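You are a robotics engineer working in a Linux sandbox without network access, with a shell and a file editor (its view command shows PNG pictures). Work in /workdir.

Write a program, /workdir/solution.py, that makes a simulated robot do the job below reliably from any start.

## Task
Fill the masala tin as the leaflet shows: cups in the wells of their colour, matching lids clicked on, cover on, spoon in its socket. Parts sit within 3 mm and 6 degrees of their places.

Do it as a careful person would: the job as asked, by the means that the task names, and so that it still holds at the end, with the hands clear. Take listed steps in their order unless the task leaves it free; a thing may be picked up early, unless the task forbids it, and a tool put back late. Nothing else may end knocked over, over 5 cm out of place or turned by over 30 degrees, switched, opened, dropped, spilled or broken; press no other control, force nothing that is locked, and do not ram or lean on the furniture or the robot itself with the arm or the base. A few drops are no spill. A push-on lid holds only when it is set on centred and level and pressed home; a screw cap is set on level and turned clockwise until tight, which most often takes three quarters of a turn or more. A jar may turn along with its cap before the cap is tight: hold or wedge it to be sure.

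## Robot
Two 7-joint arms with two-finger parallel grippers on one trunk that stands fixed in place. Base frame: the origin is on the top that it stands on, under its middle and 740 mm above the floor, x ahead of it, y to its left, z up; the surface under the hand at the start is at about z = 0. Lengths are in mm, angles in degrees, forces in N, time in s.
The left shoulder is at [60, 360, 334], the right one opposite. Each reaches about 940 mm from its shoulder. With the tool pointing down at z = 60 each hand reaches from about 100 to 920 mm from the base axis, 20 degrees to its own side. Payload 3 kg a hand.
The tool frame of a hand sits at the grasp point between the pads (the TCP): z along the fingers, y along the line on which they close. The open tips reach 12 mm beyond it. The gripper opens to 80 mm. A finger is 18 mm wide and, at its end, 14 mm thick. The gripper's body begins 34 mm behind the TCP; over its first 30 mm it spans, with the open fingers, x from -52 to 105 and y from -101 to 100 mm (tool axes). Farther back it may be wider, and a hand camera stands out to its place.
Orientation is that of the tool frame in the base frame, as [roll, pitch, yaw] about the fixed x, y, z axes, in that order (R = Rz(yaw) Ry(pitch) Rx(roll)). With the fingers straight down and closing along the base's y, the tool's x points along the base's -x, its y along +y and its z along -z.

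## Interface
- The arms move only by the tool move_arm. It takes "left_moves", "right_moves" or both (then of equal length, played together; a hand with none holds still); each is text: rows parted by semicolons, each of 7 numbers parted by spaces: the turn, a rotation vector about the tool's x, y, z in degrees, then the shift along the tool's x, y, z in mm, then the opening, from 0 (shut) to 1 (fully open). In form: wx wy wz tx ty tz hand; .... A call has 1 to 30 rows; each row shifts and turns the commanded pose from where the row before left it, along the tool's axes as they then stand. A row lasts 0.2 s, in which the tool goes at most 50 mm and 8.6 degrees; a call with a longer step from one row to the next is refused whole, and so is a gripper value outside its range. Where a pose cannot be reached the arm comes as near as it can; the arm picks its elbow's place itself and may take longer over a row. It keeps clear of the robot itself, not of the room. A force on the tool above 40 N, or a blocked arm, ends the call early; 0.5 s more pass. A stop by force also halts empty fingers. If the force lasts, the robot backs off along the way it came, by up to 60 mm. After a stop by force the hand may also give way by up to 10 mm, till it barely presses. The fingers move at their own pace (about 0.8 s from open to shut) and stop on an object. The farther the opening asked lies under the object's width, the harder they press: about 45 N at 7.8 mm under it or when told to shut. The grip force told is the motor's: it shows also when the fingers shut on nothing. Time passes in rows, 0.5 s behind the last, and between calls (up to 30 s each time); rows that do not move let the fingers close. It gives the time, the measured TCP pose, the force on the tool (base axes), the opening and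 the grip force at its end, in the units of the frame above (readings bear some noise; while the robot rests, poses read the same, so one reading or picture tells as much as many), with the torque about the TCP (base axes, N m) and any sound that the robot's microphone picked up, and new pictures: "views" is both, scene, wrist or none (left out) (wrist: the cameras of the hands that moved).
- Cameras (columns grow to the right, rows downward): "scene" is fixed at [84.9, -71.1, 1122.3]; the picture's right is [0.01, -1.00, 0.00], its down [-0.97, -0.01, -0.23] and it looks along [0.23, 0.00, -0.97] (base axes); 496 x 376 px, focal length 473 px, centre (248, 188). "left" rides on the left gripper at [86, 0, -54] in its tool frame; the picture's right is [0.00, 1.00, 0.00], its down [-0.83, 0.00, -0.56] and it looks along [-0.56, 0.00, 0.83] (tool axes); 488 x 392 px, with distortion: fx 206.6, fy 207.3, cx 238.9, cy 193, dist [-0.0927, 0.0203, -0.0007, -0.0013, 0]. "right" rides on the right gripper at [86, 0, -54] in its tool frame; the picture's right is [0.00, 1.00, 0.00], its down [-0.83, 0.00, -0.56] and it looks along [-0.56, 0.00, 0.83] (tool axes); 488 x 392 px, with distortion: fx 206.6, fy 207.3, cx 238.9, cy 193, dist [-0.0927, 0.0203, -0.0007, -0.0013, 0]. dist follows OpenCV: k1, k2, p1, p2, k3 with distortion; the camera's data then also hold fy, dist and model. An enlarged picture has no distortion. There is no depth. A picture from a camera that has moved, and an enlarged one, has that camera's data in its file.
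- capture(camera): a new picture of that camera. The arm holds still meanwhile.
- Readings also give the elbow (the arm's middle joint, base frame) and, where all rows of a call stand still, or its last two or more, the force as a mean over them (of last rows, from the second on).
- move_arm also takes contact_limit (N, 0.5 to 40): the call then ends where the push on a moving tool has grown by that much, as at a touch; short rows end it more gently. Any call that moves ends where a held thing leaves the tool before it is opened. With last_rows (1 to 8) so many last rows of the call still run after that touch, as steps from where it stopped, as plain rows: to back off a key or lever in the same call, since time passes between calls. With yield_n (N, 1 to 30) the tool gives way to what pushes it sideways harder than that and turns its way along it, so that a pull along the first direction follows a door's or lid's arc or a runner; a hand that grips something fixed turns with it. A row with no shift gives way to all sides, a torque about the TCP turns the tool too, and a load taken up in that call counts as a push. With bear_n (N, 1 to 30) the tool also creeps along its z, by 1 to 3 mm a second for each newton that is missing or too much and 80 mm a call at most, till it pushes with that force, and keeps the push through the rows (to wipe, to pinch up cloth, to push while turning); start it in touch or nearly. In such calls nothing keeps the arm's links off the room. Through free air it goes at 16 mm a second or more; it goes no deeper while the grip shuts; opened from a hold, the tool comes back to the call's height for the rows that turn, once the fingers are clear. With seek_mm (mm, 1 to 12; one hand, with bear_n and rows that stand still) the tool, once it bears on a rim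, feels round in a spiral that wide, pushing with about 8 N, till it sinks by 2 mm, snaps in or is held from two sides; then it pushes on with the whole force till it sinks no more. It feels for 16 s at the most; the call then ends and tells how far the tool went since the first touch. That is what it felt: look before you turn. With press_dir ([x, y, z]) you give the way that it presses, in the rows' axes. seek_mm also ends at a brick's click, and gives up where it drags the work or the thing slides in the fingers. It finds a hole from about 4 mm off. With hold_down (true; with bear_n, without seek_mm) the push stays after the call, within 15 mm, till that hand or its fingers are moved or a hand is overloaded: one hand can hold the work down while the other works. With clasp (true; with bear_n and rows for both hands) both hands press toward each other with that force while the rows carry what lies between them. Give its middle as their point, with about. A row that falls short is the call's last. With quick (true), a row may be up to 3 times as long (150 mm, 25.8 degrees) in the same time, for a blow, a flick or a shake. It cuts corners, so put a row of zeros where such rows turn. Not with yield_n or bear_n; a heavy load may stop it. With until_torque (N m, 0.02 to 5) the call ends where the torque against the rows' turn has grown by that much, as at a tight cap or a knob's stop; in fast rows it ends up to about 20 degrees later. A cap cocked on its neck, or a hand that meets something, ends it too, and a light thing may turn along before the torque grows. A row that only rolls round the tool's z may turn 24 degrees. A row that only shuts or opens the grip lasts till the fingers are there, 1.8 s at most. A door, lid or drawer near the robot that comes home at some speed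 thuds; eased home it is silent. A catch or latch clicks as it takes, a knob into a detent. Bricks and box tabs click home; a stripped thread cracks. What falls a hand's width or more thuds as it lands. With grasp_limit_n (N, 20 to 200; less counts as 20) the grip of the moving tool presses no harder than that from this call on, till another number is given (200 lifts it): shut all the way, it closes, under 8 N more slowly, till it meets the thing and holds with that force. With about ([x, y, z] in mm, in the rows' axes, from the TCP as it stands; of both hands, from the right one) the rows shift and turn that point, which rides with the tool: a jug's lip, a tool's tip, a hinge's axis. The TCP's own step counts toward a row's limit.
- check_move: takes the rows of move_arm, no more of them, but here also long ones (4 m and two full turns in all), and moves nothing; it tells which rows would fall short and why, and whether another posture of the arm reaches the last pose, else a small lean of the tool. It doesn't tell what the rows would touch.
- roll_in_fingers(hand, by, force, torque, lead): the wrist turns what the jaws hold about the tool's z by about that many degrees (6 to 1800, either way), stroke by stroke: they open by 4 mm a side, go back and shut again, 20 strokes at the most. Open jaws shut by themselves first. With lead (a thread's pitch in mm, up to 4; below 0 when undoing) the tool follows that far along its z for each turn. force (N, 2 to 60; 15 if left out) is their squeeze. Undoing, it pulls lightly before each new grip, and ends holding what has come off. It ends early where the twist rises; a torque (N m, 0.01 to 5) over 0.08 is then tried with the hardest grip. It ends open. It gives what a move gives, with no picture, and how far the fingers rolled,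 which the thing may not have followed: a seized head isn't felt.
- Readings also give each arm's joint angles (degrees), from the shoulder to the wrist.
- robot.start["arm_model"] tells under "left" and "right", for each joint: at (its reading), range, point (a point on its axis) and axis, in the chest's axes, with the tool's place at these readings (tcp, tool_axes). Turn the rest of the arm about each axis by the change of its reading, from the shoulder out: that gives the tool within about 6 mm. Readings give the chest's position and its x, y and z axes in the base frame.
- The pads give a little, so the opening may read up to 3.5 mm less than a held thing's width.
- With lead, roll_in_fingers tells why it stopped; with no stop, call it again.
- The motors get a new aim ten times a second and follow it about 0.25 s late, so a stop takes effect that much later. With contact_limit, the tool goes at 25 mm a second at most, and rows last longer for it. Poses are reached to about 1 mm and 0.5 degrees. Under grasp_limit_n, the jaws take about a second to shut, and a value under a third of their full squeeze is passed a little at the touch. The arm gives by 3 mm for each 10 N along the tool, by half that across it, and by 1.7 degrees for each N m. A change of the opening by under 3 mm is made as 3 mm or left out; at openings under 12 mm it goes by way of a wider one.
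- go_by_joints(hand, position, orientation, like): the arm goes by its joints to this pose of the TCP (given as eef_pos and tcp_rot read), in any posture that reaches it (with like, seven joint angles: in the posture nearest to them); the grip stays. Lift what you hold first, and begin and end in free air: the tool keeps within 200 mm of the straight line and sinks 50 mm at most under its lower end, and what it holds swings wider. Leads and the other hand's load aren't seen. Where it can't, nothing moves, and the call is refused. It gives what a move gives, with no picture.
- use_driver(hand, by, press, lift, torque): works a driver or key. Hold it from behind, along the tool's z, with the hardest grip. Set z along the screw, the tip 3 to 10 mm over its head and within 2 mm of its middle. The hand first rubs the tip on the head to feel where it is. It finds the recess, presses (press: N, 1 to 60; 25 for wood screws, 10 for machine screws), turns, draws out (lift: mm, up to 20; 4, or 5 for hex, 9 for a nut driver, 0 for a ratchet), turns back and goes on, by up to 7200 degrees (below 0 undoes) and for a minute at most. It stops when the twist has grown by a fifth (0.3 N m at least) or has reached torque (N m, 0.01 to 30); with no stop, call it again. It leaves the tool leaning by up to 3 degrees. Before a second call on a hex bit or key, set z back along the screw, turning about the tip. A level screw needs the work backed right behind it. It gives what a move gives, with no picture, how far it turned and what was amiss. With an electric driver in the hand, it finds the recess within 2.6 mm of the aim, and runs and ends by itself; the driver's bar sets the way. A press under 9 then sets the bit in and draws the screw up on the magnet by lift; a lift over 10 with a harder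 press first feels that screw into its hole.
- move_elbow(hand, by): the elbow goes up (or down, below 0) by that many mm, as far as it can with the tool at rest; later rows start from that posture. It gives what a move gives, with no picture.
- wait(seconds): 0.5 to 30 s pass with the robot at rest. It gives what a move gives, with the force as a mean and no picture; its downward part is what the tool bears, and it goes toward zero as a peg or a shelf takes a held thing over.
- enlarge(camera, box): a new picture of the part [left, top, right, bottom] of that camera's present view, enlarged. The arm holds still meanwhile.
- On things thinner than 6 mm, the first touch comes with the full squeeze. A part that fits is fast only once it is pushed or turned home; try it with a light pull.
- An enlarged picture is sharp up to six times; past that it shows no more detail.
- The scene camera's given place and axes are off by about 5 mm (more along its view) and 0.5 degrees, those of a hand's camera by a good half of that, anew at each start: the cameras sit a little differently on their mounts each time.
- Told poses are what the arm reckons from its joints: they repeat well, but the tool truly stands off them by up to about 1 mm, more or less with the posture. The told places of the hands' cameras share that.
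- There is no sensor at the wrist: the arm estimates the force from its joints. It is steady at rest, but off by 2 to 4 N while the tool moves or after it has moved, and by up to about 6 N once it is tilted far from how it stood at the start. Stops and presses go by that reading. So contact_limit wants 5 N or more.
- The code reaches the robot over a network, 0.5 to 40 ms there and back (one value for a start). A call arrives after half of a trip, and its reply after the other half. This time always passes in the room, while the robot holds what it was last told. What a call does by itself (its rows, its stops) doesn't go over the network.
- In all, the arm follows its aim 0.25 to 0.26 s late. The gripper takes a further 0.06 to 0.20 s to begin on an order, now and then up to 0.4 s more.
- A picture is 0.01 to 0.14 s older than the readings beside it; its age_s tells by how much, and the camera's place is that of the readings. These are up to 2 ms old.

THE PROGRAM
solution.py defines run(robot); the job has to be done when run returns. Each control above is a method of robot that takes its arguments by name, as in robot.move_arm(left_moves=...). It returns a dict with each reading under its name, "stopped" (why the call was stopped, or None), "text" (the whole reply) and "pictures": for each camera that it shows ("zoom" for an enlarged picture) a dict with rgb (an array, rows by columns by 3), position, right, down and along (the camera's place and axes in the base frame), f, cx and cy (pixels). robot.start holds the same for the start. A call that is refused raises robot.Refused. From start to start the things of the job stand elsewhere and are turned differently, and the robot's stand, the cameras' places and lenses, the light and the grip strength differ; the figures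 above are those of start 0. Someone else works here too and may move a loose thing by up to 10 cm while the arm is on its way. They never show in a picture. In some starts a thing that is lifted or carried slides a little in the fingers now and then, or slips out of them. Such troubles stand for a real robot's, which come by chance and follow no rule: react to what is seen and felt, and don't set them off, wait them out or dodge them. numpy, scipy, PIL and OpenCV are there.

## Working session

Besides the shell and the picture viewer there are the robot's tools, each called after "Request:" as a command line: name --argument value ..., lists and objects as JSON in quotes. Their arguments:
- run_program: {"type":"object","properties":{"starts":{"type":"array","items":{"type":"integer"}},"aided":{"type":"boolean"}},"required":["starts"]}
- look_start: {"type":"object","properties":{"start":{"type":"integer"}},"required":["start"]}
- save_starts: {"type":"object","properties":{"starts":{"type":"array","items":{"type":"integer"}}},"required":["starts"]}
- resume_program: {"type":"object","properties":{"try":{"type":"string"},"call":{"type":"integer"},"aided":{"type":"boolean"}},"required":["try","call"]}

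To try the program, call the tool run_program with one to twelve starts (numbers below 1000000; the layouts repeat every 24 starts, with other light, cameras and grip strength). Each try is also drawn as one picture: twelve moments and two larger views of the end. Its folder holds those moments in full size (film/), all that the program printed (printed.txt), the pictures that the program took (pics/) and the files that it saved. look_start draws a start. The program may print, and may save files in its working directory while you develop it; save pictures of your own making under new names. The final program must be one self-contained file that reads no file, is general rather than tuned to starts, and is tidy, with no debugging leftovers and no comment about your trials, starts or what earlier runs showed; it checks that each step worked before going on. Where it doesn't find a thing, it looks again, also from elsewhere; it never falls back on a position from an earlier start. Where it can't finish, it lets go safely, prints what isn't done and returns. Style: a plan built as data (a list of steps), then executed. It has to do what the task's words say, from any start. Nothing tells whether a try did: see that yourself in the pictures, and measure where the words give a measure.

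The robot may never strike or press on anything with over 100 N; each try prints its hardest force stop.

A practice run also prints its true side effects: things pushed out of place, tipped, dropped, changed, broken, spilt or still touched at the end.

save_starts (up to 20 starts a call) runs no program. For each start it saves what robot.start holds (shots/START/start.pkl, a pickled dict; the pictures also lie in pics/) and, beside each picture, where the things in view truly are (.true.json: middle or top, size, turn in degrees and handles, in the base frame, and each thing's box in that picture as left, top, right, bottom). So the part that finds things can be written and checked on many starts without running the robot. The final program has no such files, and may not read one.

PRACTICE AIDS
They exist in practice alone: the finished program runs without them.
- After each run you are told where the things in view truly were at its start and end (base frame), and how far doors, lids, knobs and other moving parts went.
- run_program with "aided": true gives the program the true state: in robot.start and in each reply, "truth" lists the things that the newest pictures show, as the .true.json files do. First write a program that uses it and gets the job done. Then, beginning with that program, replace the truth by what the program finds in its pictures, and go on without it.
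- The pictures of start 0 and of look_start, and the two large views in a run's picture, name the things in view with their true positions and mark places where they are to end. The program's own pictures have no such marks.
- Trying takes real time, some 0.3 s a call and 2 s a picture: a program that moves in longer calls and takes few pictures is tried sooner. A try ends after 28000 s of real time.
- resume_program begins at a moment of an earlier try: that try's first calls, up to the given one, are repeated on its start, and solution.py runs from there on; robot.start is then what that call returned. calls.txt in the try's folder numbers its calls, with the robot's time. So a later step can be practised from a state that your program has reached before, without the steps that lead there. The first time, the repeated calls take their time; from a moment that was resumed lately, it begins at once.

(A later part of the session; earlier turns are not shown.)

```bash
cd /workdir && cat src/70_job.py
```

```text
# -------------------------------------------------------------------- the job

# Rounds of places to look at the table from, for the left hand: x, y, z, the headings that will do, pitch.
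SURVEYS = [
    [(410, 130, 340, (0,), 0), (410, 130, 340, (0,), 34), (410, 480, 340, (0,), 34)],
    [(x, y, 260, (180, 135, 225, 90, 270, 0), 0) for x, y in ((250, 100), (250, 600), (480, 350), (480, 0))],
    [(x, y, 200, (270, 90, 315, 45, 180, 0), 15) for x, y in ((200, 50), (350, 300), (450, 560), (200, 620), (450, 100))],
]
TOUCH = 8.0                          # N at which a careful descent ends
ATTEMPTS = 10


class Job:
    """The steps of the plan, and the moves that they are made of."""

    def __init__(self, robot):
        self.arms = [Arm(robot, side) for side in SIDES]
        self.bench = Bench()
        self.planner = Planner(self.arms, self.bench)
        self.eyes = Eyes(self.arms, self.bench)
        self.due = []                # the things whose turn has come, the latest first

    # ---- getting about with an empty hand

    def travel(self, arm, goal):
        """Go to this posture: if need be after rising, and at a pinch leaving it to the robot to keep clear of itself."""
        for margin, rise in product((BODY_MARGIN, -BODY_MARGIN), (0, 50)):
            if rise and self.planner.is_clear(arm, [raised(arm.pose, rise)], None, arm.opening):
                arm.slide(raised(arm.pose, rise))
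            route = self.planner.route(arm, goal, margin)
            if route:
                for posture in route:
                    arm.swing(posture)
                return
        raise Trouble(f"no clear way for the {arm.side} arm")

    def park(self, arm):
        if np.abs(arm.joints - self.planner.parked[arm]).max() > 10:
            self.travel(arm, self.planner.parked[arm])

    def go(self, arm, posture):
        self.park(self.planner.other(arm))
        self.travel(arm, posture)

    def peek(self, arm, poses):
        """A list with a view from one of these poses; it is empty if none can be reached."""
        posture = self.planner.outlook(arm, np.array(poses, float))
        if posture is None:
            return []
        self.go(arm, posture)
        return [self.eyes.look(arm)]

    def survey(self, stations):
        views = []
        for arm in self.arms:
            self.park(self.planner.other(arm))
            arm.fingers(FULL_OPENING)
            for x, y, z, headings, pitch in stations:
                views += self.peek(arm, [(x, y, z, heading, pitch) * MIRROR[arm.side] for heading in headings])
        return views

    def look_round(self, arm, point, headings=(0, 90, 180, 270), height=130):
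        """Views of a point from these sides."""
        arm.fingers(FULL_OPENING)
        return [view for heading in headings for view in self.peek(
            arm, [(*(point[:2] - 20 * unit(heading + turn)), height + rise, heading + turn, 0)
                  for rise in (0, 50, 100) for turn in (0, 20, -20)])]

    def study_tin(self):
        """Look at the tin from all sides with both cameras; gives those views."""
        views = [view for arm in self.arms for view in self.look_round(arm, self.bench.tin.place)]
        self.eyes.calibrate(views)
        self.eyes.find_socket(views)
        return views

    def look_near(self, thing):
        """Look for a round thing about where it was last known to be, and once more if it shows off to the side."""
        for height in (170, 140):
            spot, views = thing.place, []
            for arm in sorted(self.arms, key=lambda arm: abs(length(spot[:2] - arm.chain.base) - 450)):
                if len(views) < 3:
                    views += self.look_round(arm, spot, height=height)
            thing.lost = len(views) < 2 or not self.eyes.find_fallen(views, thing)
            if thing.lost or not thing.place[2] or length((thing.place - spot)[:2]) < 30:
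                return

    def find_lost(self):
        """Look for what is lost, from more and more places."""
        for thing in self.bench.lost():
            if thing.place is not None and thing.kind in ("cup", "lid", "cover"):
                self.look_near(thing)
        for stations in SURVEYS:
            lost = self.bench.lost()
            if lost:
                self.eyes.find(self.survey(stations))
            if self.bench.tin in lost and not self.bench.tin.lost:
                self.study_tin()
        if self.bench.lost():
            raise Trouble(f"not found: {', '.join(thing.name for thing in self.bench.lost())}")

    # ---- taking and leaving things

    def approach(self, arm, thing, pose):
        if arm.slide(pose, touch=TOUCH) and length((arm.measured - pose)[:3]) > 3:
            thing.lost = True
            raise Trouble(f"the hand met something over the {thing.name}")

    def take(self, thing, transfer):
        """Look at the thing from close by, grip it and lift it; gives the rest of the way."""
        arm, hold, headings = transfer.arm, transfer.hold, [transfer.heading]
        self.planner.failed.append((arm, hold.on(thing, headings)[0]))
        self.park(self.planner.other(arm))
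        arm.fingers(hold.opening)
        self.go(arm, transfer.posture)
        self.eyes.review(self.eyes.look_closely(arm, thing.middle, KINDS[thing.kind].zoom), thing)

        grasp, way = arm.unwound(hold.on(thing, headings)[0]), arm.unwound(transfer.way)
        way[0, [0, 1, 3, 4]] = grasp[[0, 1, 3, 4]]
        descent = [backed(grasp, HOVER), grasp]
        if not self.planner.is_clear(arm, descent, thing, hold.opening) or not arm.in_reach([*descent, *way[:-1]]):
            raise Trouble(f"no room to take the {thing.name} that way")
        arm.slide(descent[0])
        arm.way_out = descent[0]
        self.approach(arm, thing, backed(grasp, LAST_LOOK, 0))
        if not self.eyes.confirm([self.eyes.look(arm)], thing, 5):
            raise Trouble(f"the {thing.name} isn't where it was")
        place = hold.facing(thing, headings)[0]
        self.approach(arm, thing, arm.unwound(hold.hand(place)))
        if thing.kind == "spoon" and abs(wrap(place[3] - thing.place[3])) > 8:      # turn it into line, and let it settle
            arm.fingers(0)
            arm.fingers(hold.width + LOOSE)
        if not arm.grip(thing, place, hold):
            thing.lost = True
            raise Trouble(f"the {thing.name} wasn't between the fingers")
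        self.planner.failed.pop()
        arm.slide(way[0], shift=25)
        return way[1:]

    def let_go(self, arm):
        thing, arm.held = arm.held, None
        thing.place = arm.hold.place(arm.measured)
        arm.way_out = raised(arm.pose, max(30, FREE_HEIGHT - arm.pose[2]))
        arm.fingers(round(arm.width + LOOSE))
        arm.withdraw()

    def hand_over(self, giver):
        """The other hand takes the spoon by its bowl, so that it can hang straight down; gives that arm and its way on."""
        spoon, taker = giver.held, self.planner.other(giver)
        spoon.place = giver.hold.place(giver.measured)
        posture = self.planner.outlook(taker, backed(BY_THE_BOWL.hand(spoon.place), HOVER)[None], parked=False)
        if posture is None:
            raise Trouble("no room to hand the spoon over")
        views = self.eyes.look_closely(giver, spoon.place[:3], 1.5)[1:]
        taker.fingers(BY_THE_BOWL.opening)
        self.travel(taker, posture)
        taker.way_out = taker.pose
        face_down = self.eyes.in_hand(views + self.eyes.look_closely(taker, spoon.middle, 2.5), giver)
        if taker.slide(taker.unwound(BY_THE_BOWL.hand(spoon.place)), touch=TOUCH) or not taker.grip(spoon, spoon.place, BY_THE_BOWL):
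            raise Trouble("the spoon's bowl wasn't between the fingers")
        giver.held, giver.way_out = None, backed(giver.pose, 130)
        giver.fingers(giver.hold.opening)
        giver.withdraw()
        self.park(giver)
        home = self.bench.home(spoon)
        way = self.planner.onward(taker, turned(home, [home[3] + 180 * face_down]))
        if way is None:
            raise Trouble("no way on with the spoon")
        return taker, way

    def set_down(self, arm, way):
        """Bring what the hand holds along the way to its end, and leave it on the table there."""
        thing, goal = arm.held, way[-1]
        arm.slide(*way[:-1])
        if not arm.slide(raised(goal, 12), shift=5, touch=TOUCH):
            arm.slide(raised(goal, -5), shift=3, touch=6)
        self.let_go(arm)
        thing.lost = thing.place[2] > 25 or thing.overturned or arm.hold.anyhow
        thing.place[[2, 4]] = HANDLE_RADIUS * (thing.kind == "spoon"), 0

    def shift_aside(self, thing):
        """Lay a thing elsewhere, or else one that hems it in."""
        for loose in [thing] + self.planner.in_the_way(thing):
            transfer = self.planner.aside(loose)
            if transfer:
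                loose.home = False
                self.set_down(transfer.arm, self.take(loose, transfer))
                self.planner.failed.clear()
                return
        self.planner.failed.clear()
        raise Trouble(f"no way to take the {thing.name}")

    def fetch(self, thing):
        """Take a thing so that it can be brought home; gives the arm and the rest of its way."""
        for _ in range(6):
            self.find_lost()
            transfer = self.planner.homeward(thing)
            if transfer:
                break
            self.shift_aside(thing)
        else:
            raise Trouble(f"no way to bring the {thing.name} home")
        arm, way = transfer.arm, self.take(thing, transfer)
        if thing.kind != "spoon":
            return arm, way
        arm.slide(*way)
        return self.hand_over(arm)

    # ---- seating things

    def aim(self, arm):
        """With the thing held over its seat, look at both; gives the hand's pose that seats it."""
        thing, tin = arm.held, self.bench.tin
        heading = arm.hold.place(arm.measured)[3]
        seat = raised(self.bench.home(thing), KINDS[thing.kind].entry)
        views = self.eyes.look_closely(arm, (seat[:3] + arm.hold.place(arm.measured)[:3]) / 2, min(2.2, KINDS[thing.kind].zoom))
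        self.eyes.in_hand(views, arm, may_slide=thing.kind != "spoon")
        if not self.eyes.confirm(views, tin):
            raise Trouble("the tin isn't where it was")
        goal = turned(self.bench.home(thing), [heading])[0]
        if thing.kind == "lid":
            cup = self.bench.things[f"{thing.spice} cup"]
            sight = self.eyes.sight(views, cup).search((3, 3, 0, 0, 0)).refine((2, 2, 1, 0, 0))
            goal[:2] = (goal[:2] + sight.place[:2]) / 2
        elif thing.kind == "spoon":
            goal[:2] += self.eyes.sight(views, tin, shape="socket").refine((2, 2, 0, 0, 0)).place[:2] - tin.place[:2]
        return arm.hold.hand(goal)

    def lower_in(self, arm, goal):
        """Bring the held thing down into its seat, feeling for it if need be; tells whether it went home."""
        kind = arm.held.kind
        entry, lid = KINDS[kind].entry, kind == "lid"
        arm.slide(np.r_[goal[:2], arm.pose[2], goal[3:]], shift=20)
        if arm.slide(raised(goal, entry + 4), shift=5, touch=TOUCH) and arm.measured[2] > goal[2] + entry + 6:
            return False
        arm.snapped = False
        arm.slide(raised(goal, -3), shift=2.5, touch=TOUCH)
        if arm.measured[2] > goal[2] + 3:
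            arm.press(28 if lid else 12, seek=5)
        for force in (28, 34):
            if lid and not arm.snapped and arm.measured[2] < goal[2] + 3:
                arm.press(force)
        return arm.snapped if lid else arm.measured[2] < goal[2] + 3

    def is_home(self, views, thing):
        sight = self.eyes.sight(views, thing).search((3, 3, 0, 0, 0)).refine((2, 2, 0, 0, 0))
        return sight.score > DOUBTFUL and length((sight.place - thing.place)[:2]) < 5.5

    def bring_home(self, thing):
        arm, way = self.fetch(thing)
        arm.slide(*way[:-1])
        for _ in range(3):
            goal = self.aim(arm)
            if self.lower_in(arm, goal):
                break
            arm.slide(np.r_[goal[:2], way[-2, 2], goal[3:]], shift=10)
        else:
            raise Trouble(f"the {thing.name} wouldn't go home")
        self.let_go(arm)
        thing.home = True
        self.bench.put(thing, self.bench.home(thing))
        if not self.is_home([self.eyes.look(arm)], thing):
            views = self.look_round(arm, thing.place)
            if not (self.eyes.confirm(views, self.bench.tin, 12) and self.is_home(views, thing)):
                thing.home, thing.lost = False, True
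                raise Trouble(f"the {thing.name} doesn't sit right")

    # ---- the steps

    def draw_back(self):
        for arm in self.arms:
            arm.slide(np.array([min(arm.pose[0], 440), arm.pose[1], 340, 0, 0]))

    def study(self):
        """Find the leaflet and the tin, calibrate both cameras on the tin, then find all the parts."""
        views = self.survey(SURVEYS[0])
        self.eyes.find_leaflet(views)
        self.eyes.find(views, ("cover", "tin"))
        if self.bench.tin.lost:
            raise Trouble("the tin wasn't found")
        close = self.study_tin()
        self.eyes.read_wells(close)
        self.bench.things["cover"].lost = True
        self.eyes.find(views + close[::2])
        self.find_lost()

    def lay_ready(self, name):
        """Lay a thing where it can still be taken when the tin is full."""
        thing = self.bench.things[name]
        self.find_lost()
        transfer = None if self.planner.is_handy(thing) else self.planner.aside(thing)
        if transfer:
            self.set_down(transfer.arm, self.take(thing, transfer))

    def seat(self, name):
        """Bring a thing home, and after it any that had to make room."""
        self.due.insert(0, self.bench.things[name])
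        while missing := [thing for thing in self.due if not thing.home]:
            self.bring_home(missing[0])

    def clear_away(self):
        for arm in self.arms:
            self.park(arm)

    # ---- when a step has failed

    def recover(self):
        """Leave both hands empty and in free air."""
        for arm in self.arms:
            if arm.slipped:
                thing, arm.held = arm.held, None
                thing.place, thing.lost = np.r_[arm.measured[:2], 0, 0, 0], True
                arm.way_out = raised(arm.pose, max(10, 150 - arm.pose[2]))
            elif arm.held:
                self.set_down(arm, self.planner.put_away(arm))
            arm.withdraw()


LEAFLET_CUPS = ("masala", "fennel", "chilli", "turmeric", "coriander", "cumin", "mustard")
LEAFLET_LIDS = ("fennel", "chilli", "turmeric", "masala", "coriander", "cumin", "mustard")

PLAN = [
    ("draw the hands back", Job.draw_back),
    ("find the parts", Job.study),
    ("lay the spoon ready", Job.lay_ready, "spoon"),
    *((f"{spice} cup into its well", Job.seat, f"{spice} cup") for spice in LEAFLET_CUPS),
    *((f"{spice} lid onto its cup", Job.seat, f"{spice} lid") for spice in LEAFLET_LIDS),
    ("cover onto the tin", Job.seat, "cover"),
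    ("spoon into its socket", Job.seat, "spoon"),
    ("hands clear", Job.clear_away),
]


def attempt(job, title, step, *arguments):
    """Do a step, trying again after trouble; tells whether it got done."""
    for _ in range(ATTEMPTS):
        try:
            job.recover()
            step(job, *arguments)
            return True
        except Trouble as trouble:
            print(f"{title}: {trouble}")
    return False


def run(robot):
    job = Job(robot)
    for done, step in enumerate(PLAN):
        if not attempt(job, *step):
            attempt(job, "hands clear", Job.clear_away)
            print("Not done:", "; ".join(title for title, *_ in PLAN[done:]))
            return
    print("The masala tin is filled and closed.")
```

```bash
cd /workdir && cat src/50_view.py src/55_chart.py
```

```text
# ------------------------------------------------------- pictures and outlines

CLEAR_EDGE = 0.05                    # a step in tone that stands out of the grain
FLIP = (1, -1, -1)                   # turns a thing's axes upside down


class View:
    """One picture of a hand's camera: where points fall in it, what hides them, and its edges."""

    def __init__(self, picture, arm, spheres):
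        self.arm, self.spheres = arm, spheres
        self.size = np.array(picture["rgb"].shape[1::-1])
        self.told = np.array(picture["position"], float)
        self.axes = np.array([picture["right"], picture["down"], picture["along"]], float)
        self.focal = np.array([picture["f"], picture.get("fy", picture["f"])])
        self.centre = np.array([picture["cx"], picture["cy"]]) - 0.5
        self.lens = picture.get("dist", np.zeros(5))
        # Tones are logarithms of the colours, so that an edge is as strong in the shade as in the light.
        self.tone = np.log(cv2.GaussianBlur(picture["rgb"].astype(np.float32), (0, 0), 0.7) + 18)
        self.cast, self.tensors = np.zeros(3), {}

    @property
    def eye(self):
        return self.told + self.arm.mount @ self.axes

    def project(self, points):
        """Pixels of points; those that the lens doesn't take in fall far outside the picture."""
        local = (points - self.eye) @ self.axes.T
        depth = np.maximum(local[..., 2], 1e-3)
        x, y = local[..., 0] / depth, local[..., 1] / depth
        k1, k2, p1, p2, _ = self.lens
        r2 = x * x + y * y
        gain = 1 + r2 * (k1 + k2 * r2)
        pixels = np.stack([x * gain + 2 * p1 * x * y + p2 * (r2 + 2 * x * x),
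                           y * gain + 2 * p2 * x * y + p1 * (r2 + 2 * y * y)], -1) * self.focal + self.centre
        return np.where(r2[..., None] < 3.5, pixels, -1e3)

    def normals(self, points, tangents):
        """Pixels of an outline's points, and the outline's normals there."""
        pixels = self.project(points)
        along = self.project(points + 0.1 * tangents) - pixels
        return pixels, along[..., ::-1] * (1, -1) / (length(along)[..., None] + 1e-9)

    def scale(self, point):
        """Pixels to the mm at this point."""
        return self.focal[0] / length(point - self.eye)

    def sees(self, points, tubes=(), leaflet=None):
        """Which points lie in the picture, hidden neither by the robot nor by tubes (x, y, bore, radius, bottom, top)."""
        pixels, rays = self.project(points), self.eye - points
        clear = np.all((pixels > 2) & (pixels < self.size - 3), -1)
        towards = self.eye - self.spheres[:, :3]
        share = np.clip(rays @ towards.T / (rays * rays).sum(-1)[..., None], 0, 1)
        missed = (towards * towards).sum(1) - share * (2 * rays @ towards.T - share * (rays * rays).sum(-1)[..., None])
        clear &= np.all(missed > self.spheres[:, 3] ** 2, -1)
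        for x, y, bore, radius, bottom, top in tubes:
            low, high = (np.clip((z - points[..., 2]) / rays[..., 2], 0, 1)[..., None] for z in (bottom + 0.5, top - 0.5))
            first, last = (points[..., :2] - (x, y) + share * rays[..., :2] for share in (low, high))
            span = last - first
            nearest = first + span * np.clip(-(first * span).sum(-1) / ((span * span).sum(-1) + 1e-9), 0, 1)[..., None]
            clear &= ((low == high)[..., 0] | (length(nearest) > radius - 0.7)
                      | (np.maximum(length(first), length(last)) < bore + 0.7))
        if leaflet is not None:
            for share in np.linspace(0, 0.7, 15):
                clear &= leaflet.gap(at_height(points + share * rays, 0)) > 8
        return clear

    def edginess(self, pixels, normals, blur):
        """How clearly an edge runs across these normals, from -1 (it runs along them) to 1."""
        if blur not in self.tensors:
            self.tensors[blur] = edge_field(self.tone, blur)
        field = sample(self.tensors[blur], pixels)
        return field[..., 0] * (normals[..., 0] ** 2 - normals[..., 1] ** 2) + field[..., 1] * 2 * normals.prod(-1)

    def nearest_edges(self, pixels, normals, reach):
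        """How many pixels along each normal the likeliest edge lies, and how much to make of it."""
        steps = np.arange(-int(2 * reach) - 2, int(2 * reach) + 3) / 2
        profiles = sample(self.tone, pixels[:, None] + steps[:, None] * normals[:, None])
        slopes, steps = length(profiles[:, 4:] - profiles[:, :-4]), steps[2:-2]
        peaks = np.zeros_like(slopes)
        peaks[:, 1:-1] = slopes[:, 1:-1] * (slopes[:, 1:-1] >= np.maximum(slopes[:, 2:], slopes[:, :-2]))
        peaks = peaks ** 2 / (peaks ** 2 + (3 * CLEAR_EDGE) ** 2) * (1 - (steps / (reach + 0.5)) ** 2) ** 2
        return steps[peaks.argmax(1)], peaks.max(1)

    def tones(self, points, tubes=(), leaflet=None):
        """The tones at those of the points that it sees."""
        points = points[self.sees(points, tubes, leaflet)]
        return sample(self.tone, self.project(points)) if len(points) else np.zeros((0, 3))

    def balance(self, tubes, leaflet):
        """Take the camera's cast and exposure out of the tones, by what the bare table looks like."""
        table = at_height(np.array(list(product(range(100, 600, 15), range(-600, 600, 15)))), 0)
        tones = self.tones(table[length(table - self.eye) < 2.5 * self.eye[2]], tubes, leaflet)
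        self.cast = np.median(tones if len(tones) > 20 else self.tone.reshape(-1, 3), 0)
        self.tone -= self.cast


def sample(image, pixels):
    flat = pixels.reshape(-1, pixels.shape[-2], 2).astype(np.float32)
    return cv2.remap(image, flat, None, cv2.INTER_LINEAR, borderMode=cv2.BORDER_REPLICATE).reshape(*pixels.shape[:-1], -1)


def edge_field(tone, blur):
    """Edges as vectors at twice their normal's angle: near 1 long where they are clear, near 0 in grain."""
    smooth = cv2.GaussianBlur(tone, (0, 0), blur)
    gx, gy = (cv2.Sobel(smooth, -1, *order, scale=blur / 8) for order in ((1, 0), (0, 1)))
    xx, yy, xy = (gx * gx).sum(-1), (gy * gy).sum(-1), (gx * gy).sum(-1)
    return np.dstack([xx - yy, 2 * xy]) / (xx + yy + CLEAR_EDGE ** 2)[..., None]


def circle(radius, z, centre=(0, 0), spacing=3.0):
    """Points (with their tangents beside them) round a level circle."""
    angles = np.linspace(0, 360, max(12, int(2 * np.pi * radius / spacing)), endpoint=False)
    return np.hstack([at_height(radius * unit(angles) + centre, z), at_height(unit(angles + 90), 0)])


def line(first, last, spacing=3.0):
    first, last = np.array(first, float), np.array(last, float)
    points = np.linspace(first, last, int(length(last - first) / spacing) + 2)
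    return np.hstack([points, np.broadcast_to((last - first) / length(last - first), points.shape)])


def flanks(radius, first, last, eye):
    """The two edges of a rod between these points, as seen from the eye."""
    first, last = np.array(first, float), np.array(last, float)
    axis = (last - first) / length(last - first)
    towards = eye - first - (eye - first) @ axis * axis
    if length(towards) < 1.3 * radius:
        return np.zeros((0, 6))
    near, towards = radius / length(towards), towards / length(towards)
    offsets = [radius * (near * towards + side * np.sqrt(1 - near ** 2) * np.cross(axis, towards)) for side in (-1, 1)]
    return np.vstack([line(first + offset, last + offset) for offset in offsets])


def halves(radius, z, eye, centre=(0, 0), spacing=3.0):
    """The part of a level circle that faces the eye, and the part that faces away."""
    points = circle(radius, z, centre, spacing)
    near = ((eye[:2] - points[:, :2]) * (points[:, :2] - centre)).sum(1) > 0
    return points[near], points[~near]


def outline_of(kind, eye):
    """The edges of a kind of thing that show from an eye at this point, both in the thing's axes."""
    if kind == "cup":
        parts = [flanks(CUP_RADIUS, (0, 0, 3), (0, 0, CUP_HEIGHT - 3), eye), *halves(CUP_RADIUS - 0.2, 0.3, eye)[:1 + (eye[2] < -10)]]
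        parts += ([circle(CUP_LIP, CUP_HEIGHT), circle(CUP_LIP - 1.5, CUP_HEIGHT - 1.3, spacing=5)] if eye[2] > CUP_HEIGHT + 10
                  else [halves(CUP_RADIUS - 0.5, CUP_HEIGHT, eye)[0]])
    elif kind == "lid" and eye[2] < 0:
        parts = [halves(LID_RADIUS, LID_TOP - 0.5, eye)[0], halves(LID_RADIUS, LID_PLUG, eye)[1],
                 circle(PLUG_RADIUS - 1, 0), halves(PLUG_RADIUS - 0.5, LID_PLUG, eye)[0]]
    elif kind == "lid":
        top = circle(LID_RADIUS, LID_TOP)
        parts = [top[top[:, :2] @ unit(bearing(eye)) > -0.88 * LID_RADIUS], halves(LID_RADIUS - 0.2, LID_PLUG, eye, spacing=2)[0],
                 halves(LID_KNOB, LID_HEIGHT - 0.2, eye, spacing=2)[1], halves(LID_KNOB, LID_HEIGHT - 1.5, eye, spacing=2)[0]]
    elif kind == "cover":
        parts = [circle(COVER_WINDOW, COVER_TOP + 0.2, spacing=6), circle(COVER_RADIUS - 1.2, COVER_TOP - 0.3, spacing=6),
                 halves(COVER_KNOB - 0.5, COVER_HEIGHT - 0.5, eye)[1]]
    elif kind == "spoon":
        bowl = circle(1, 0, spacing=0.25) * (BOWL_LENGTH / 2, BOWL_WIDTH / 2, 1, BOWL_LENGTH, BOWL_WIDTH, 1)
        bowl[:, 3:] /= length(bowl[:, 3:])[:, None]
        parts = [flanks(np.interp(along + 5, *TAPER), (along, 0, 0), (along + 9, 0, 0), eye) for along in range(-38, 23, 12)]
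        end = circle(HANDLE_RADIUS - 0.3, HANDLE_END + 0.3, spacing=2)[:, [2, 0, 1, 5, 3, 4]]
        parts += [end[end[:, 1:3] @ unit(bearing(eye[1:])) * np.sign(eye[0] - HANDLE_END) > 1.5],
                  bowl[bowl[:, 0] > -0.45 * BOWL_LENGTH] + (BOWL_MIDDLE, 0, BOWL_RIM, 0, 0, 0)]
    elif kind == "socket":
        parts = [circle(radius, SOCKET_TOP, (SOCKET_ARM, 0), 2) for radius in (SOCKET_RADIUS, SOCKET_BORE)]
    elif kind == "closed tin":
        parts = [outline_of("tin", eye), outline_of("cover", eye - (0, 0, TIN_LEDGE)) + (0, 0, TIN_LEDGE, 0, 0, 0)]
    else:
        parts = [outline_of("socket", eye)] + [circle(radius, RIM_TOP, spacing=6) for radius in (RIM_RADIUS, RIM_BORE)]
        parts += [circle(WELL_RADIUS, WELL_TOP, centre, 4) for centre in WELLS]
        parts += [halves(LABEL_RADIUS, WELL_FLOOR + 0.5, eye, centre, 4)[1] for centre in WELLS]
    return np.vstack(parts)


def patches_of(thing, eye):
    """Patches (points in the thing's axes) whose colour tells the thing, each with the tone that it should have."""
    if thing.kind == "lid":
        return [(np.vstack([ring(radius, LID_TOP * (eye[2] > 0), 16) for radius in (15, 20)]), PAINTS[thing.spice][0])]
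    if thing.kind == "cup":
        wall = np.vstack([ring(CUP_RADIUS, z, 24) for z in (14, 22, 30, 36)])
        facing = (wall[:, :2] * (eye - wall)[:, :2]).sum(1) > 0.2 * CUP_RADIUS * length(eye - wall)
        bottom = np.vstack([ring(radius, 0, 10) for radius in (5, 11)])
        mouth = bottom + (0, 0, CUP_HEIGHT)
        return list(zip((bottom[bottom[:, 2] - 0.8 * length(eye[:2]) > eye[2]], wall[facing], mouth[mouth[:, 2] + 30 < eye[2]]), PAINTS[thing.spice]))
    if thing.kind == "spoon":
        return [(line((-35, y, z), (25, y, z))[:, :3], tone) for y, z, tone in ((0, 4, WOOD), (-20, -6, 0), (20, -6, 0))]
    return []


def tone_gap(seen, expected):
    """How unlike two tones are; light and shade count for little."""
    gap = np.asarray(seen) - expected
    return length(gap - 0.7 * gap.mean(-1, keepdims=True))


def placed(outline, axes, origin):
    """An outline's points and tangents in the base frame, for one frame of a thing or a batch of them."""
    axes = np.swapaxes(axes, -1, -2)
    return outline[:, :3] @ axes + origin[..., None, :], outline[:, 3:] @ axes


class Sight:
    """The edges of a thing at about this place that some views should show, and their fit to the pictures."""

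    def __init__(self, views, kind, place, tubes=(), leaflet=None, flipped=False):
        self.kind, self.place, self.parts, self.share = kind, np.array(place, float), [], 0.0
        self.hiding, self.flipped = (tubes, leaflet), flipped
        axes, origin = self.frame(self.place)
        for view in views:
            outline = outline_of(kind, (view.eye - origin) @ axes)
            points = placed(outline, axes, origin)[0]
            shown = view.sees(points, tubes, leaflet)
            self.share = max(self.share, shown.mean())
            if shown.sum() > 8:
                self.parts.append((view, outline[shown], view.scale(points[shown].mean(0))))
        self.lever = np.r_[1, 1, 1, 2 * [np.radians(np.sqrt(outline[:, :3].var(0).sum()))]]

    def frame(self, places):
        """The thing's axes and origin at these places."""
        return thing_axes(places) * (FLIP if self.flipped else 1), places[..., :3]

    def match(self, places, step=0.0):
        """How well the edges lie on the pictures' at these places (which are step mm apart), up to 1."""
        total, count = np.zeros(places.shape[:-1]), 0
        for view, outline, scale in self.parts:
            blur = 2 ** (np.round(2 * np.log2(max(1, 0.6 * step * scale))) / 2)
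            outline = outline[::1 + len(outline) // 90] if step else outline
            total += view.edginess(*view.normals(*placed(outline, *self.frame(places))), blur).sum(-1)
            count += len(outline)
        return total / max(count, 1)

    @property
    def score(self):
        return float(self.match(self.place))

    def misfit(self, thing):
        """How far the colours here are from the thing's."""
        (axes, origin), gaps = self.frame(self.place), []
        for patch in zip(*[patches_of(thing, (view.eye - origin) @ axes) for view, _, _ in self.parts]):
            tones = np.vstack([view.tones(origin + points @ axes.T, *self.hiding)
                               for (view, _, _), (points, _) in zip(self.parts, patch)])
            if len(tones) > 4:
                gaps.append(tone_gap(np.median(tones, 0), patch[0][1]))
        return max(gaps, default=1.0 if thing.spice else 0.0)

    def search(self, span):
        """Go to the best place within this span of each of its five numbers, from coarse to fine."""
        span = np.array(span, float)
        extents = (2 * span * self.lever)[span > 0]
        step = max(1.5, (extents.prod() / 2500) ** (1 / len(extents)))
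        counts = 2 * np.ceil(span * self.lever / step).astype(int) + 1
        places = self.place + np.array(list(product(*map(np.linspace, -span, span, counts))))
        around = np.array(list(product(*[(-1, 0, 1) if free else (0,) for free in span]))) / self.lever
        while True:
            places = places[np.argsort(-self.match(places, step))[:600 // len(around) // 4 + 4]]
            if step <= 1.5:
                self.place = places[0]
                return self
            step /= 2
            places = (places[:, None] + step * around).reshape(-1, 5)

    def refine(self, spread):
        """Pull the edges onto those near them; spread tells how far each number of the place may be off."""
        guess, spread = self.place, np.array(spread, float)
        for reach in (2.2, 1.6, 1.2, 0.9, 0.7, 0.6):
            stiffness, pull = np.eye(5), (guess - self.place) / (spread + 1e-9)
            for view, outline, scale in self.parts:
                pixels, normals = view.normals(*placed(outline, *self.frame(self.place)))
                offsets, weights = view.nearest_edges(pixels, normals, max(reach * scale, 1.5))
                nudged = view.project(placed(outline, *self.frame(self.place + 0.05 * np.eye(5)))[0])
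                rates = ((nudged - pixels) * normals).sum(-1).T / (0.05 * scale) * spread
                weighted = rates.T * weights * min(scale, 2.5) ** 2 / 2
                stiffness, pull = stiffness + weighted @ rates, pull + weighted @ offsets / scale
            self.place = self.place + np.linalg.solve(stiffness, pull) * spread
        return self


class Slant(Sight):
    """A Sight of a round thing that may lean any way: its numbers are the middle of its top and two angles of lean."""

    def frame(self, places):
        leans = at_height(places[..., 3:], 0)
        axes = Rotation.from_rotvec(leans.reshape(-1, 3), degrees=True).as_matrix().reshape(*leans.shape, 3)
        axes = axes * (FLIP if self.flipped else 1)
        return axes, places[..., :3] - KINDS[self.kind].top * axes[..., 2]

    def settled(self, views, span, spread):
        """The best fit within this span, with the edges that show from there."""
        return Slant(views, self.kind, copy(self).search(span).place, *self.hiding, self.flipped).refine(spread)

    def reversed(self, views):
        """The best fit of the same shape with its ends swapped."""
        (axes, origin), kind = self.frame(self.place), KINDS[self.kind]
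        top = origin + (2 * kind.waist - kind.top) * axes[:, 2]
        guess = Slant(views, self.kind, np.r_[top, self.place[3:]], *self.hiding, flipped=True)
        return guess.settled(views, (5, 5, 5, 6, 6), (4, 4, 4, 10, 10))

    @property
    def resting(self):
        """The thing's place in the usual terms."""
        axes, origin = self.frame(self.place)
        slant = np.degrees(np.arccos(axes[2, 2]))
        return np.r_[origin, bearing(axes[:2, 2]), slant] if slant else np.r_[origin[:2], origin[2] * (origin[2] > 3), 0, 0]


# ------------------------------------------------------ the table from above

CELL = 2.0
CHART = np.stack(np.meshgrid(np.arange(-60, 740, CELL), np.arange(-700, 700, CELL), indexing="ij"), -1)
STEEPEST = 1.9                       # how far out a camera is heeded, for each mm of its height


def stamp(points, values):
    """A kernel with these values at these points (mm from its middle)."""
    reach = int(np.abs(points).max() / CELL) + 3
    kernel = np.zeros((2 * reach + 1, 2 * reach + 1), np.float32)
    np.add.at(kernel, tuple(np.rint(points / CELL).astype(int).T + reach), values)
    return cv2.GaussianBlur(kernel, (0, 0), 0.5)


def correlate(image, points, values):
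    return cv2.filter2D(image, -1, stamp(points, values), borderType=cv2.BORDER_CONSTANT)


def likeness(image, points, values):
    """How closely the image follows these values at these points from each cell, up to 1."""
    values = (values - values.mean()) / values.std()
    mean, square, common = (correlate(*pair) / len(points) for pair in (
        (image, points, 1), (image ** 2, points, 1), (image, points, values)))
    return common / np.sqrt(np.maximum(square - mean ** 2, 0) + 0.015 ** 2)


class Chart:
    """What some views show together on level planes; an edge that lies in a plane falls on the same cells in all."""

    def __init__(self, views, tubes=(), leaflet=None):
        self.views, self.tubes, self.leaflet = views, tubes, leaflet
        self.levels = {}

    def layers(self, z):
        """For each view, its tones on this plane and where it sees the plane."""
        coarse = at_height(CHART[2::5, 2::5], z)
        for view in self.views:
            seen = length(coarse[..., :2] - view.eye[:2]) < STEEPEST * (view.eye[2] - z)
            seen[seen] = view.sees(coarse[seen], self.tubes, self.leaflet)
            seen = cv2.resize(seen.astype(np.float32), None, fx=5, fy=5) > 0.7
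            pixels = np.zeros(CHART.shape, np.float32)
            near = maximum_filter(seen, 9)
            pixels[near] = view.project(at_height(CHART[near], z))
            yield sample(view.tone, pixels), seen

    def level(self, z):
        """The views' mean edge field on this plane, and where any of them sees it."""
        if z not in self.levels:
            total, count = np.zeros(CHART.shape, np.float32), np.zeros(CHART.shape[:2], np.float32)
            for tones, seen in self.layers(z):
                total += edge_field(tones, 1.0) * seen[..., None]
                count += seen
            self.levels[z] = total / np.maximum(count, 1)[..., None], np.minimum(count, 1)
        return self.levels[z]

    def bareness(self):
        """1 where some view shows the bare table's colour, -1 where none does, 0 where none looks."""
        bare = np.full(CHART.shape[:2], -1, np.float32)
        for tones, seen in self.layers(0):
            tinge = length(tones - tones.mean(-1, keepdims=True))
            bare = np.where(seen, np.maximum(bare, np.exp(-(tinge / 0.15) ** 2)), bare)
        return np.where(bare < 0, 0, 2 * bare - 1).astype(np.float32)

    def warmth(self, z):
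        """How much redder and less blue each cell is than those round it; wood stands out of the table by that."""
        total, count = np.zeros((2, *CHART.shape[:2]), np.float32)
        for tones, seen in self.layers(z):
            warmth, seen = tones[..., 0] - tones[..., 2], seen.astype(np.float32)
            round_it = cv2.blur(warmth * seen, (41, 41)) / (cv2.blur(seen, (41, 41)) + 1e-6)
            total += np.clip(warmth - round_it, -0.2, 0.2) * seen
            count += seen
        return total / np.maximum(count, 1)

    def tint(self, z, tone):
        """How nearly the cells round each have this tone in all the views, up to 1."""
        total, count = np.zeros((2, *CHART.shape[:2]), np.float32)
        for tones, seen in self.layers(z):
            total += np.exp(-(tone_gap(tones, tone) / 0.35) ** 2) * seen
            count += seen
        return cv2.GaussianBlur(total / np.maximum(count, 2), (0, 0), 12 / CELL)

    def scores(self, edges, heading):
        """How well level edges match when they are laid at each cell."""
        points, tangents = placed(edges, thing_axes(np.array([0, 0, 0, heading, 0.0])), np.zeros(3))
        total = seen = 0
        for z in np.unique(edges[:, 2]):
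            field, shown = self.level(z)
            at = points[edges[:, 2] == z, :2]
            angles = 2 * (bearing(tangents[edges[:, 2] == z]) + 90)
            total += correlate(field[..., 1], at, unit(angles)[:, 1]) - correlate(field[..., 0], at, unit(angles)[:, 0])
            seen += correlate(shown, at, 1)
        return total / np.maximum(seen, 0.7 * len(edges))


def peaks(scores, headings, least, most):
    """The places at which scores(heading) is highest, the best first."""
    best, facing = np.zeros((2, *CHART.shape[:2]))
    for heading in headings:
        score = scores(heading)
        facing[score > best] = heading
        best = np.maximum(best, score)
    cells = map(tuple, np.argwhere((best == maximum_filter(best, 13)) & (best > least)))
    return [np.r_[CHART[cell], 0, facing[cell], 0] for cell in sorted(cells, key=lambda cell: -best[cell])[:most]]
```

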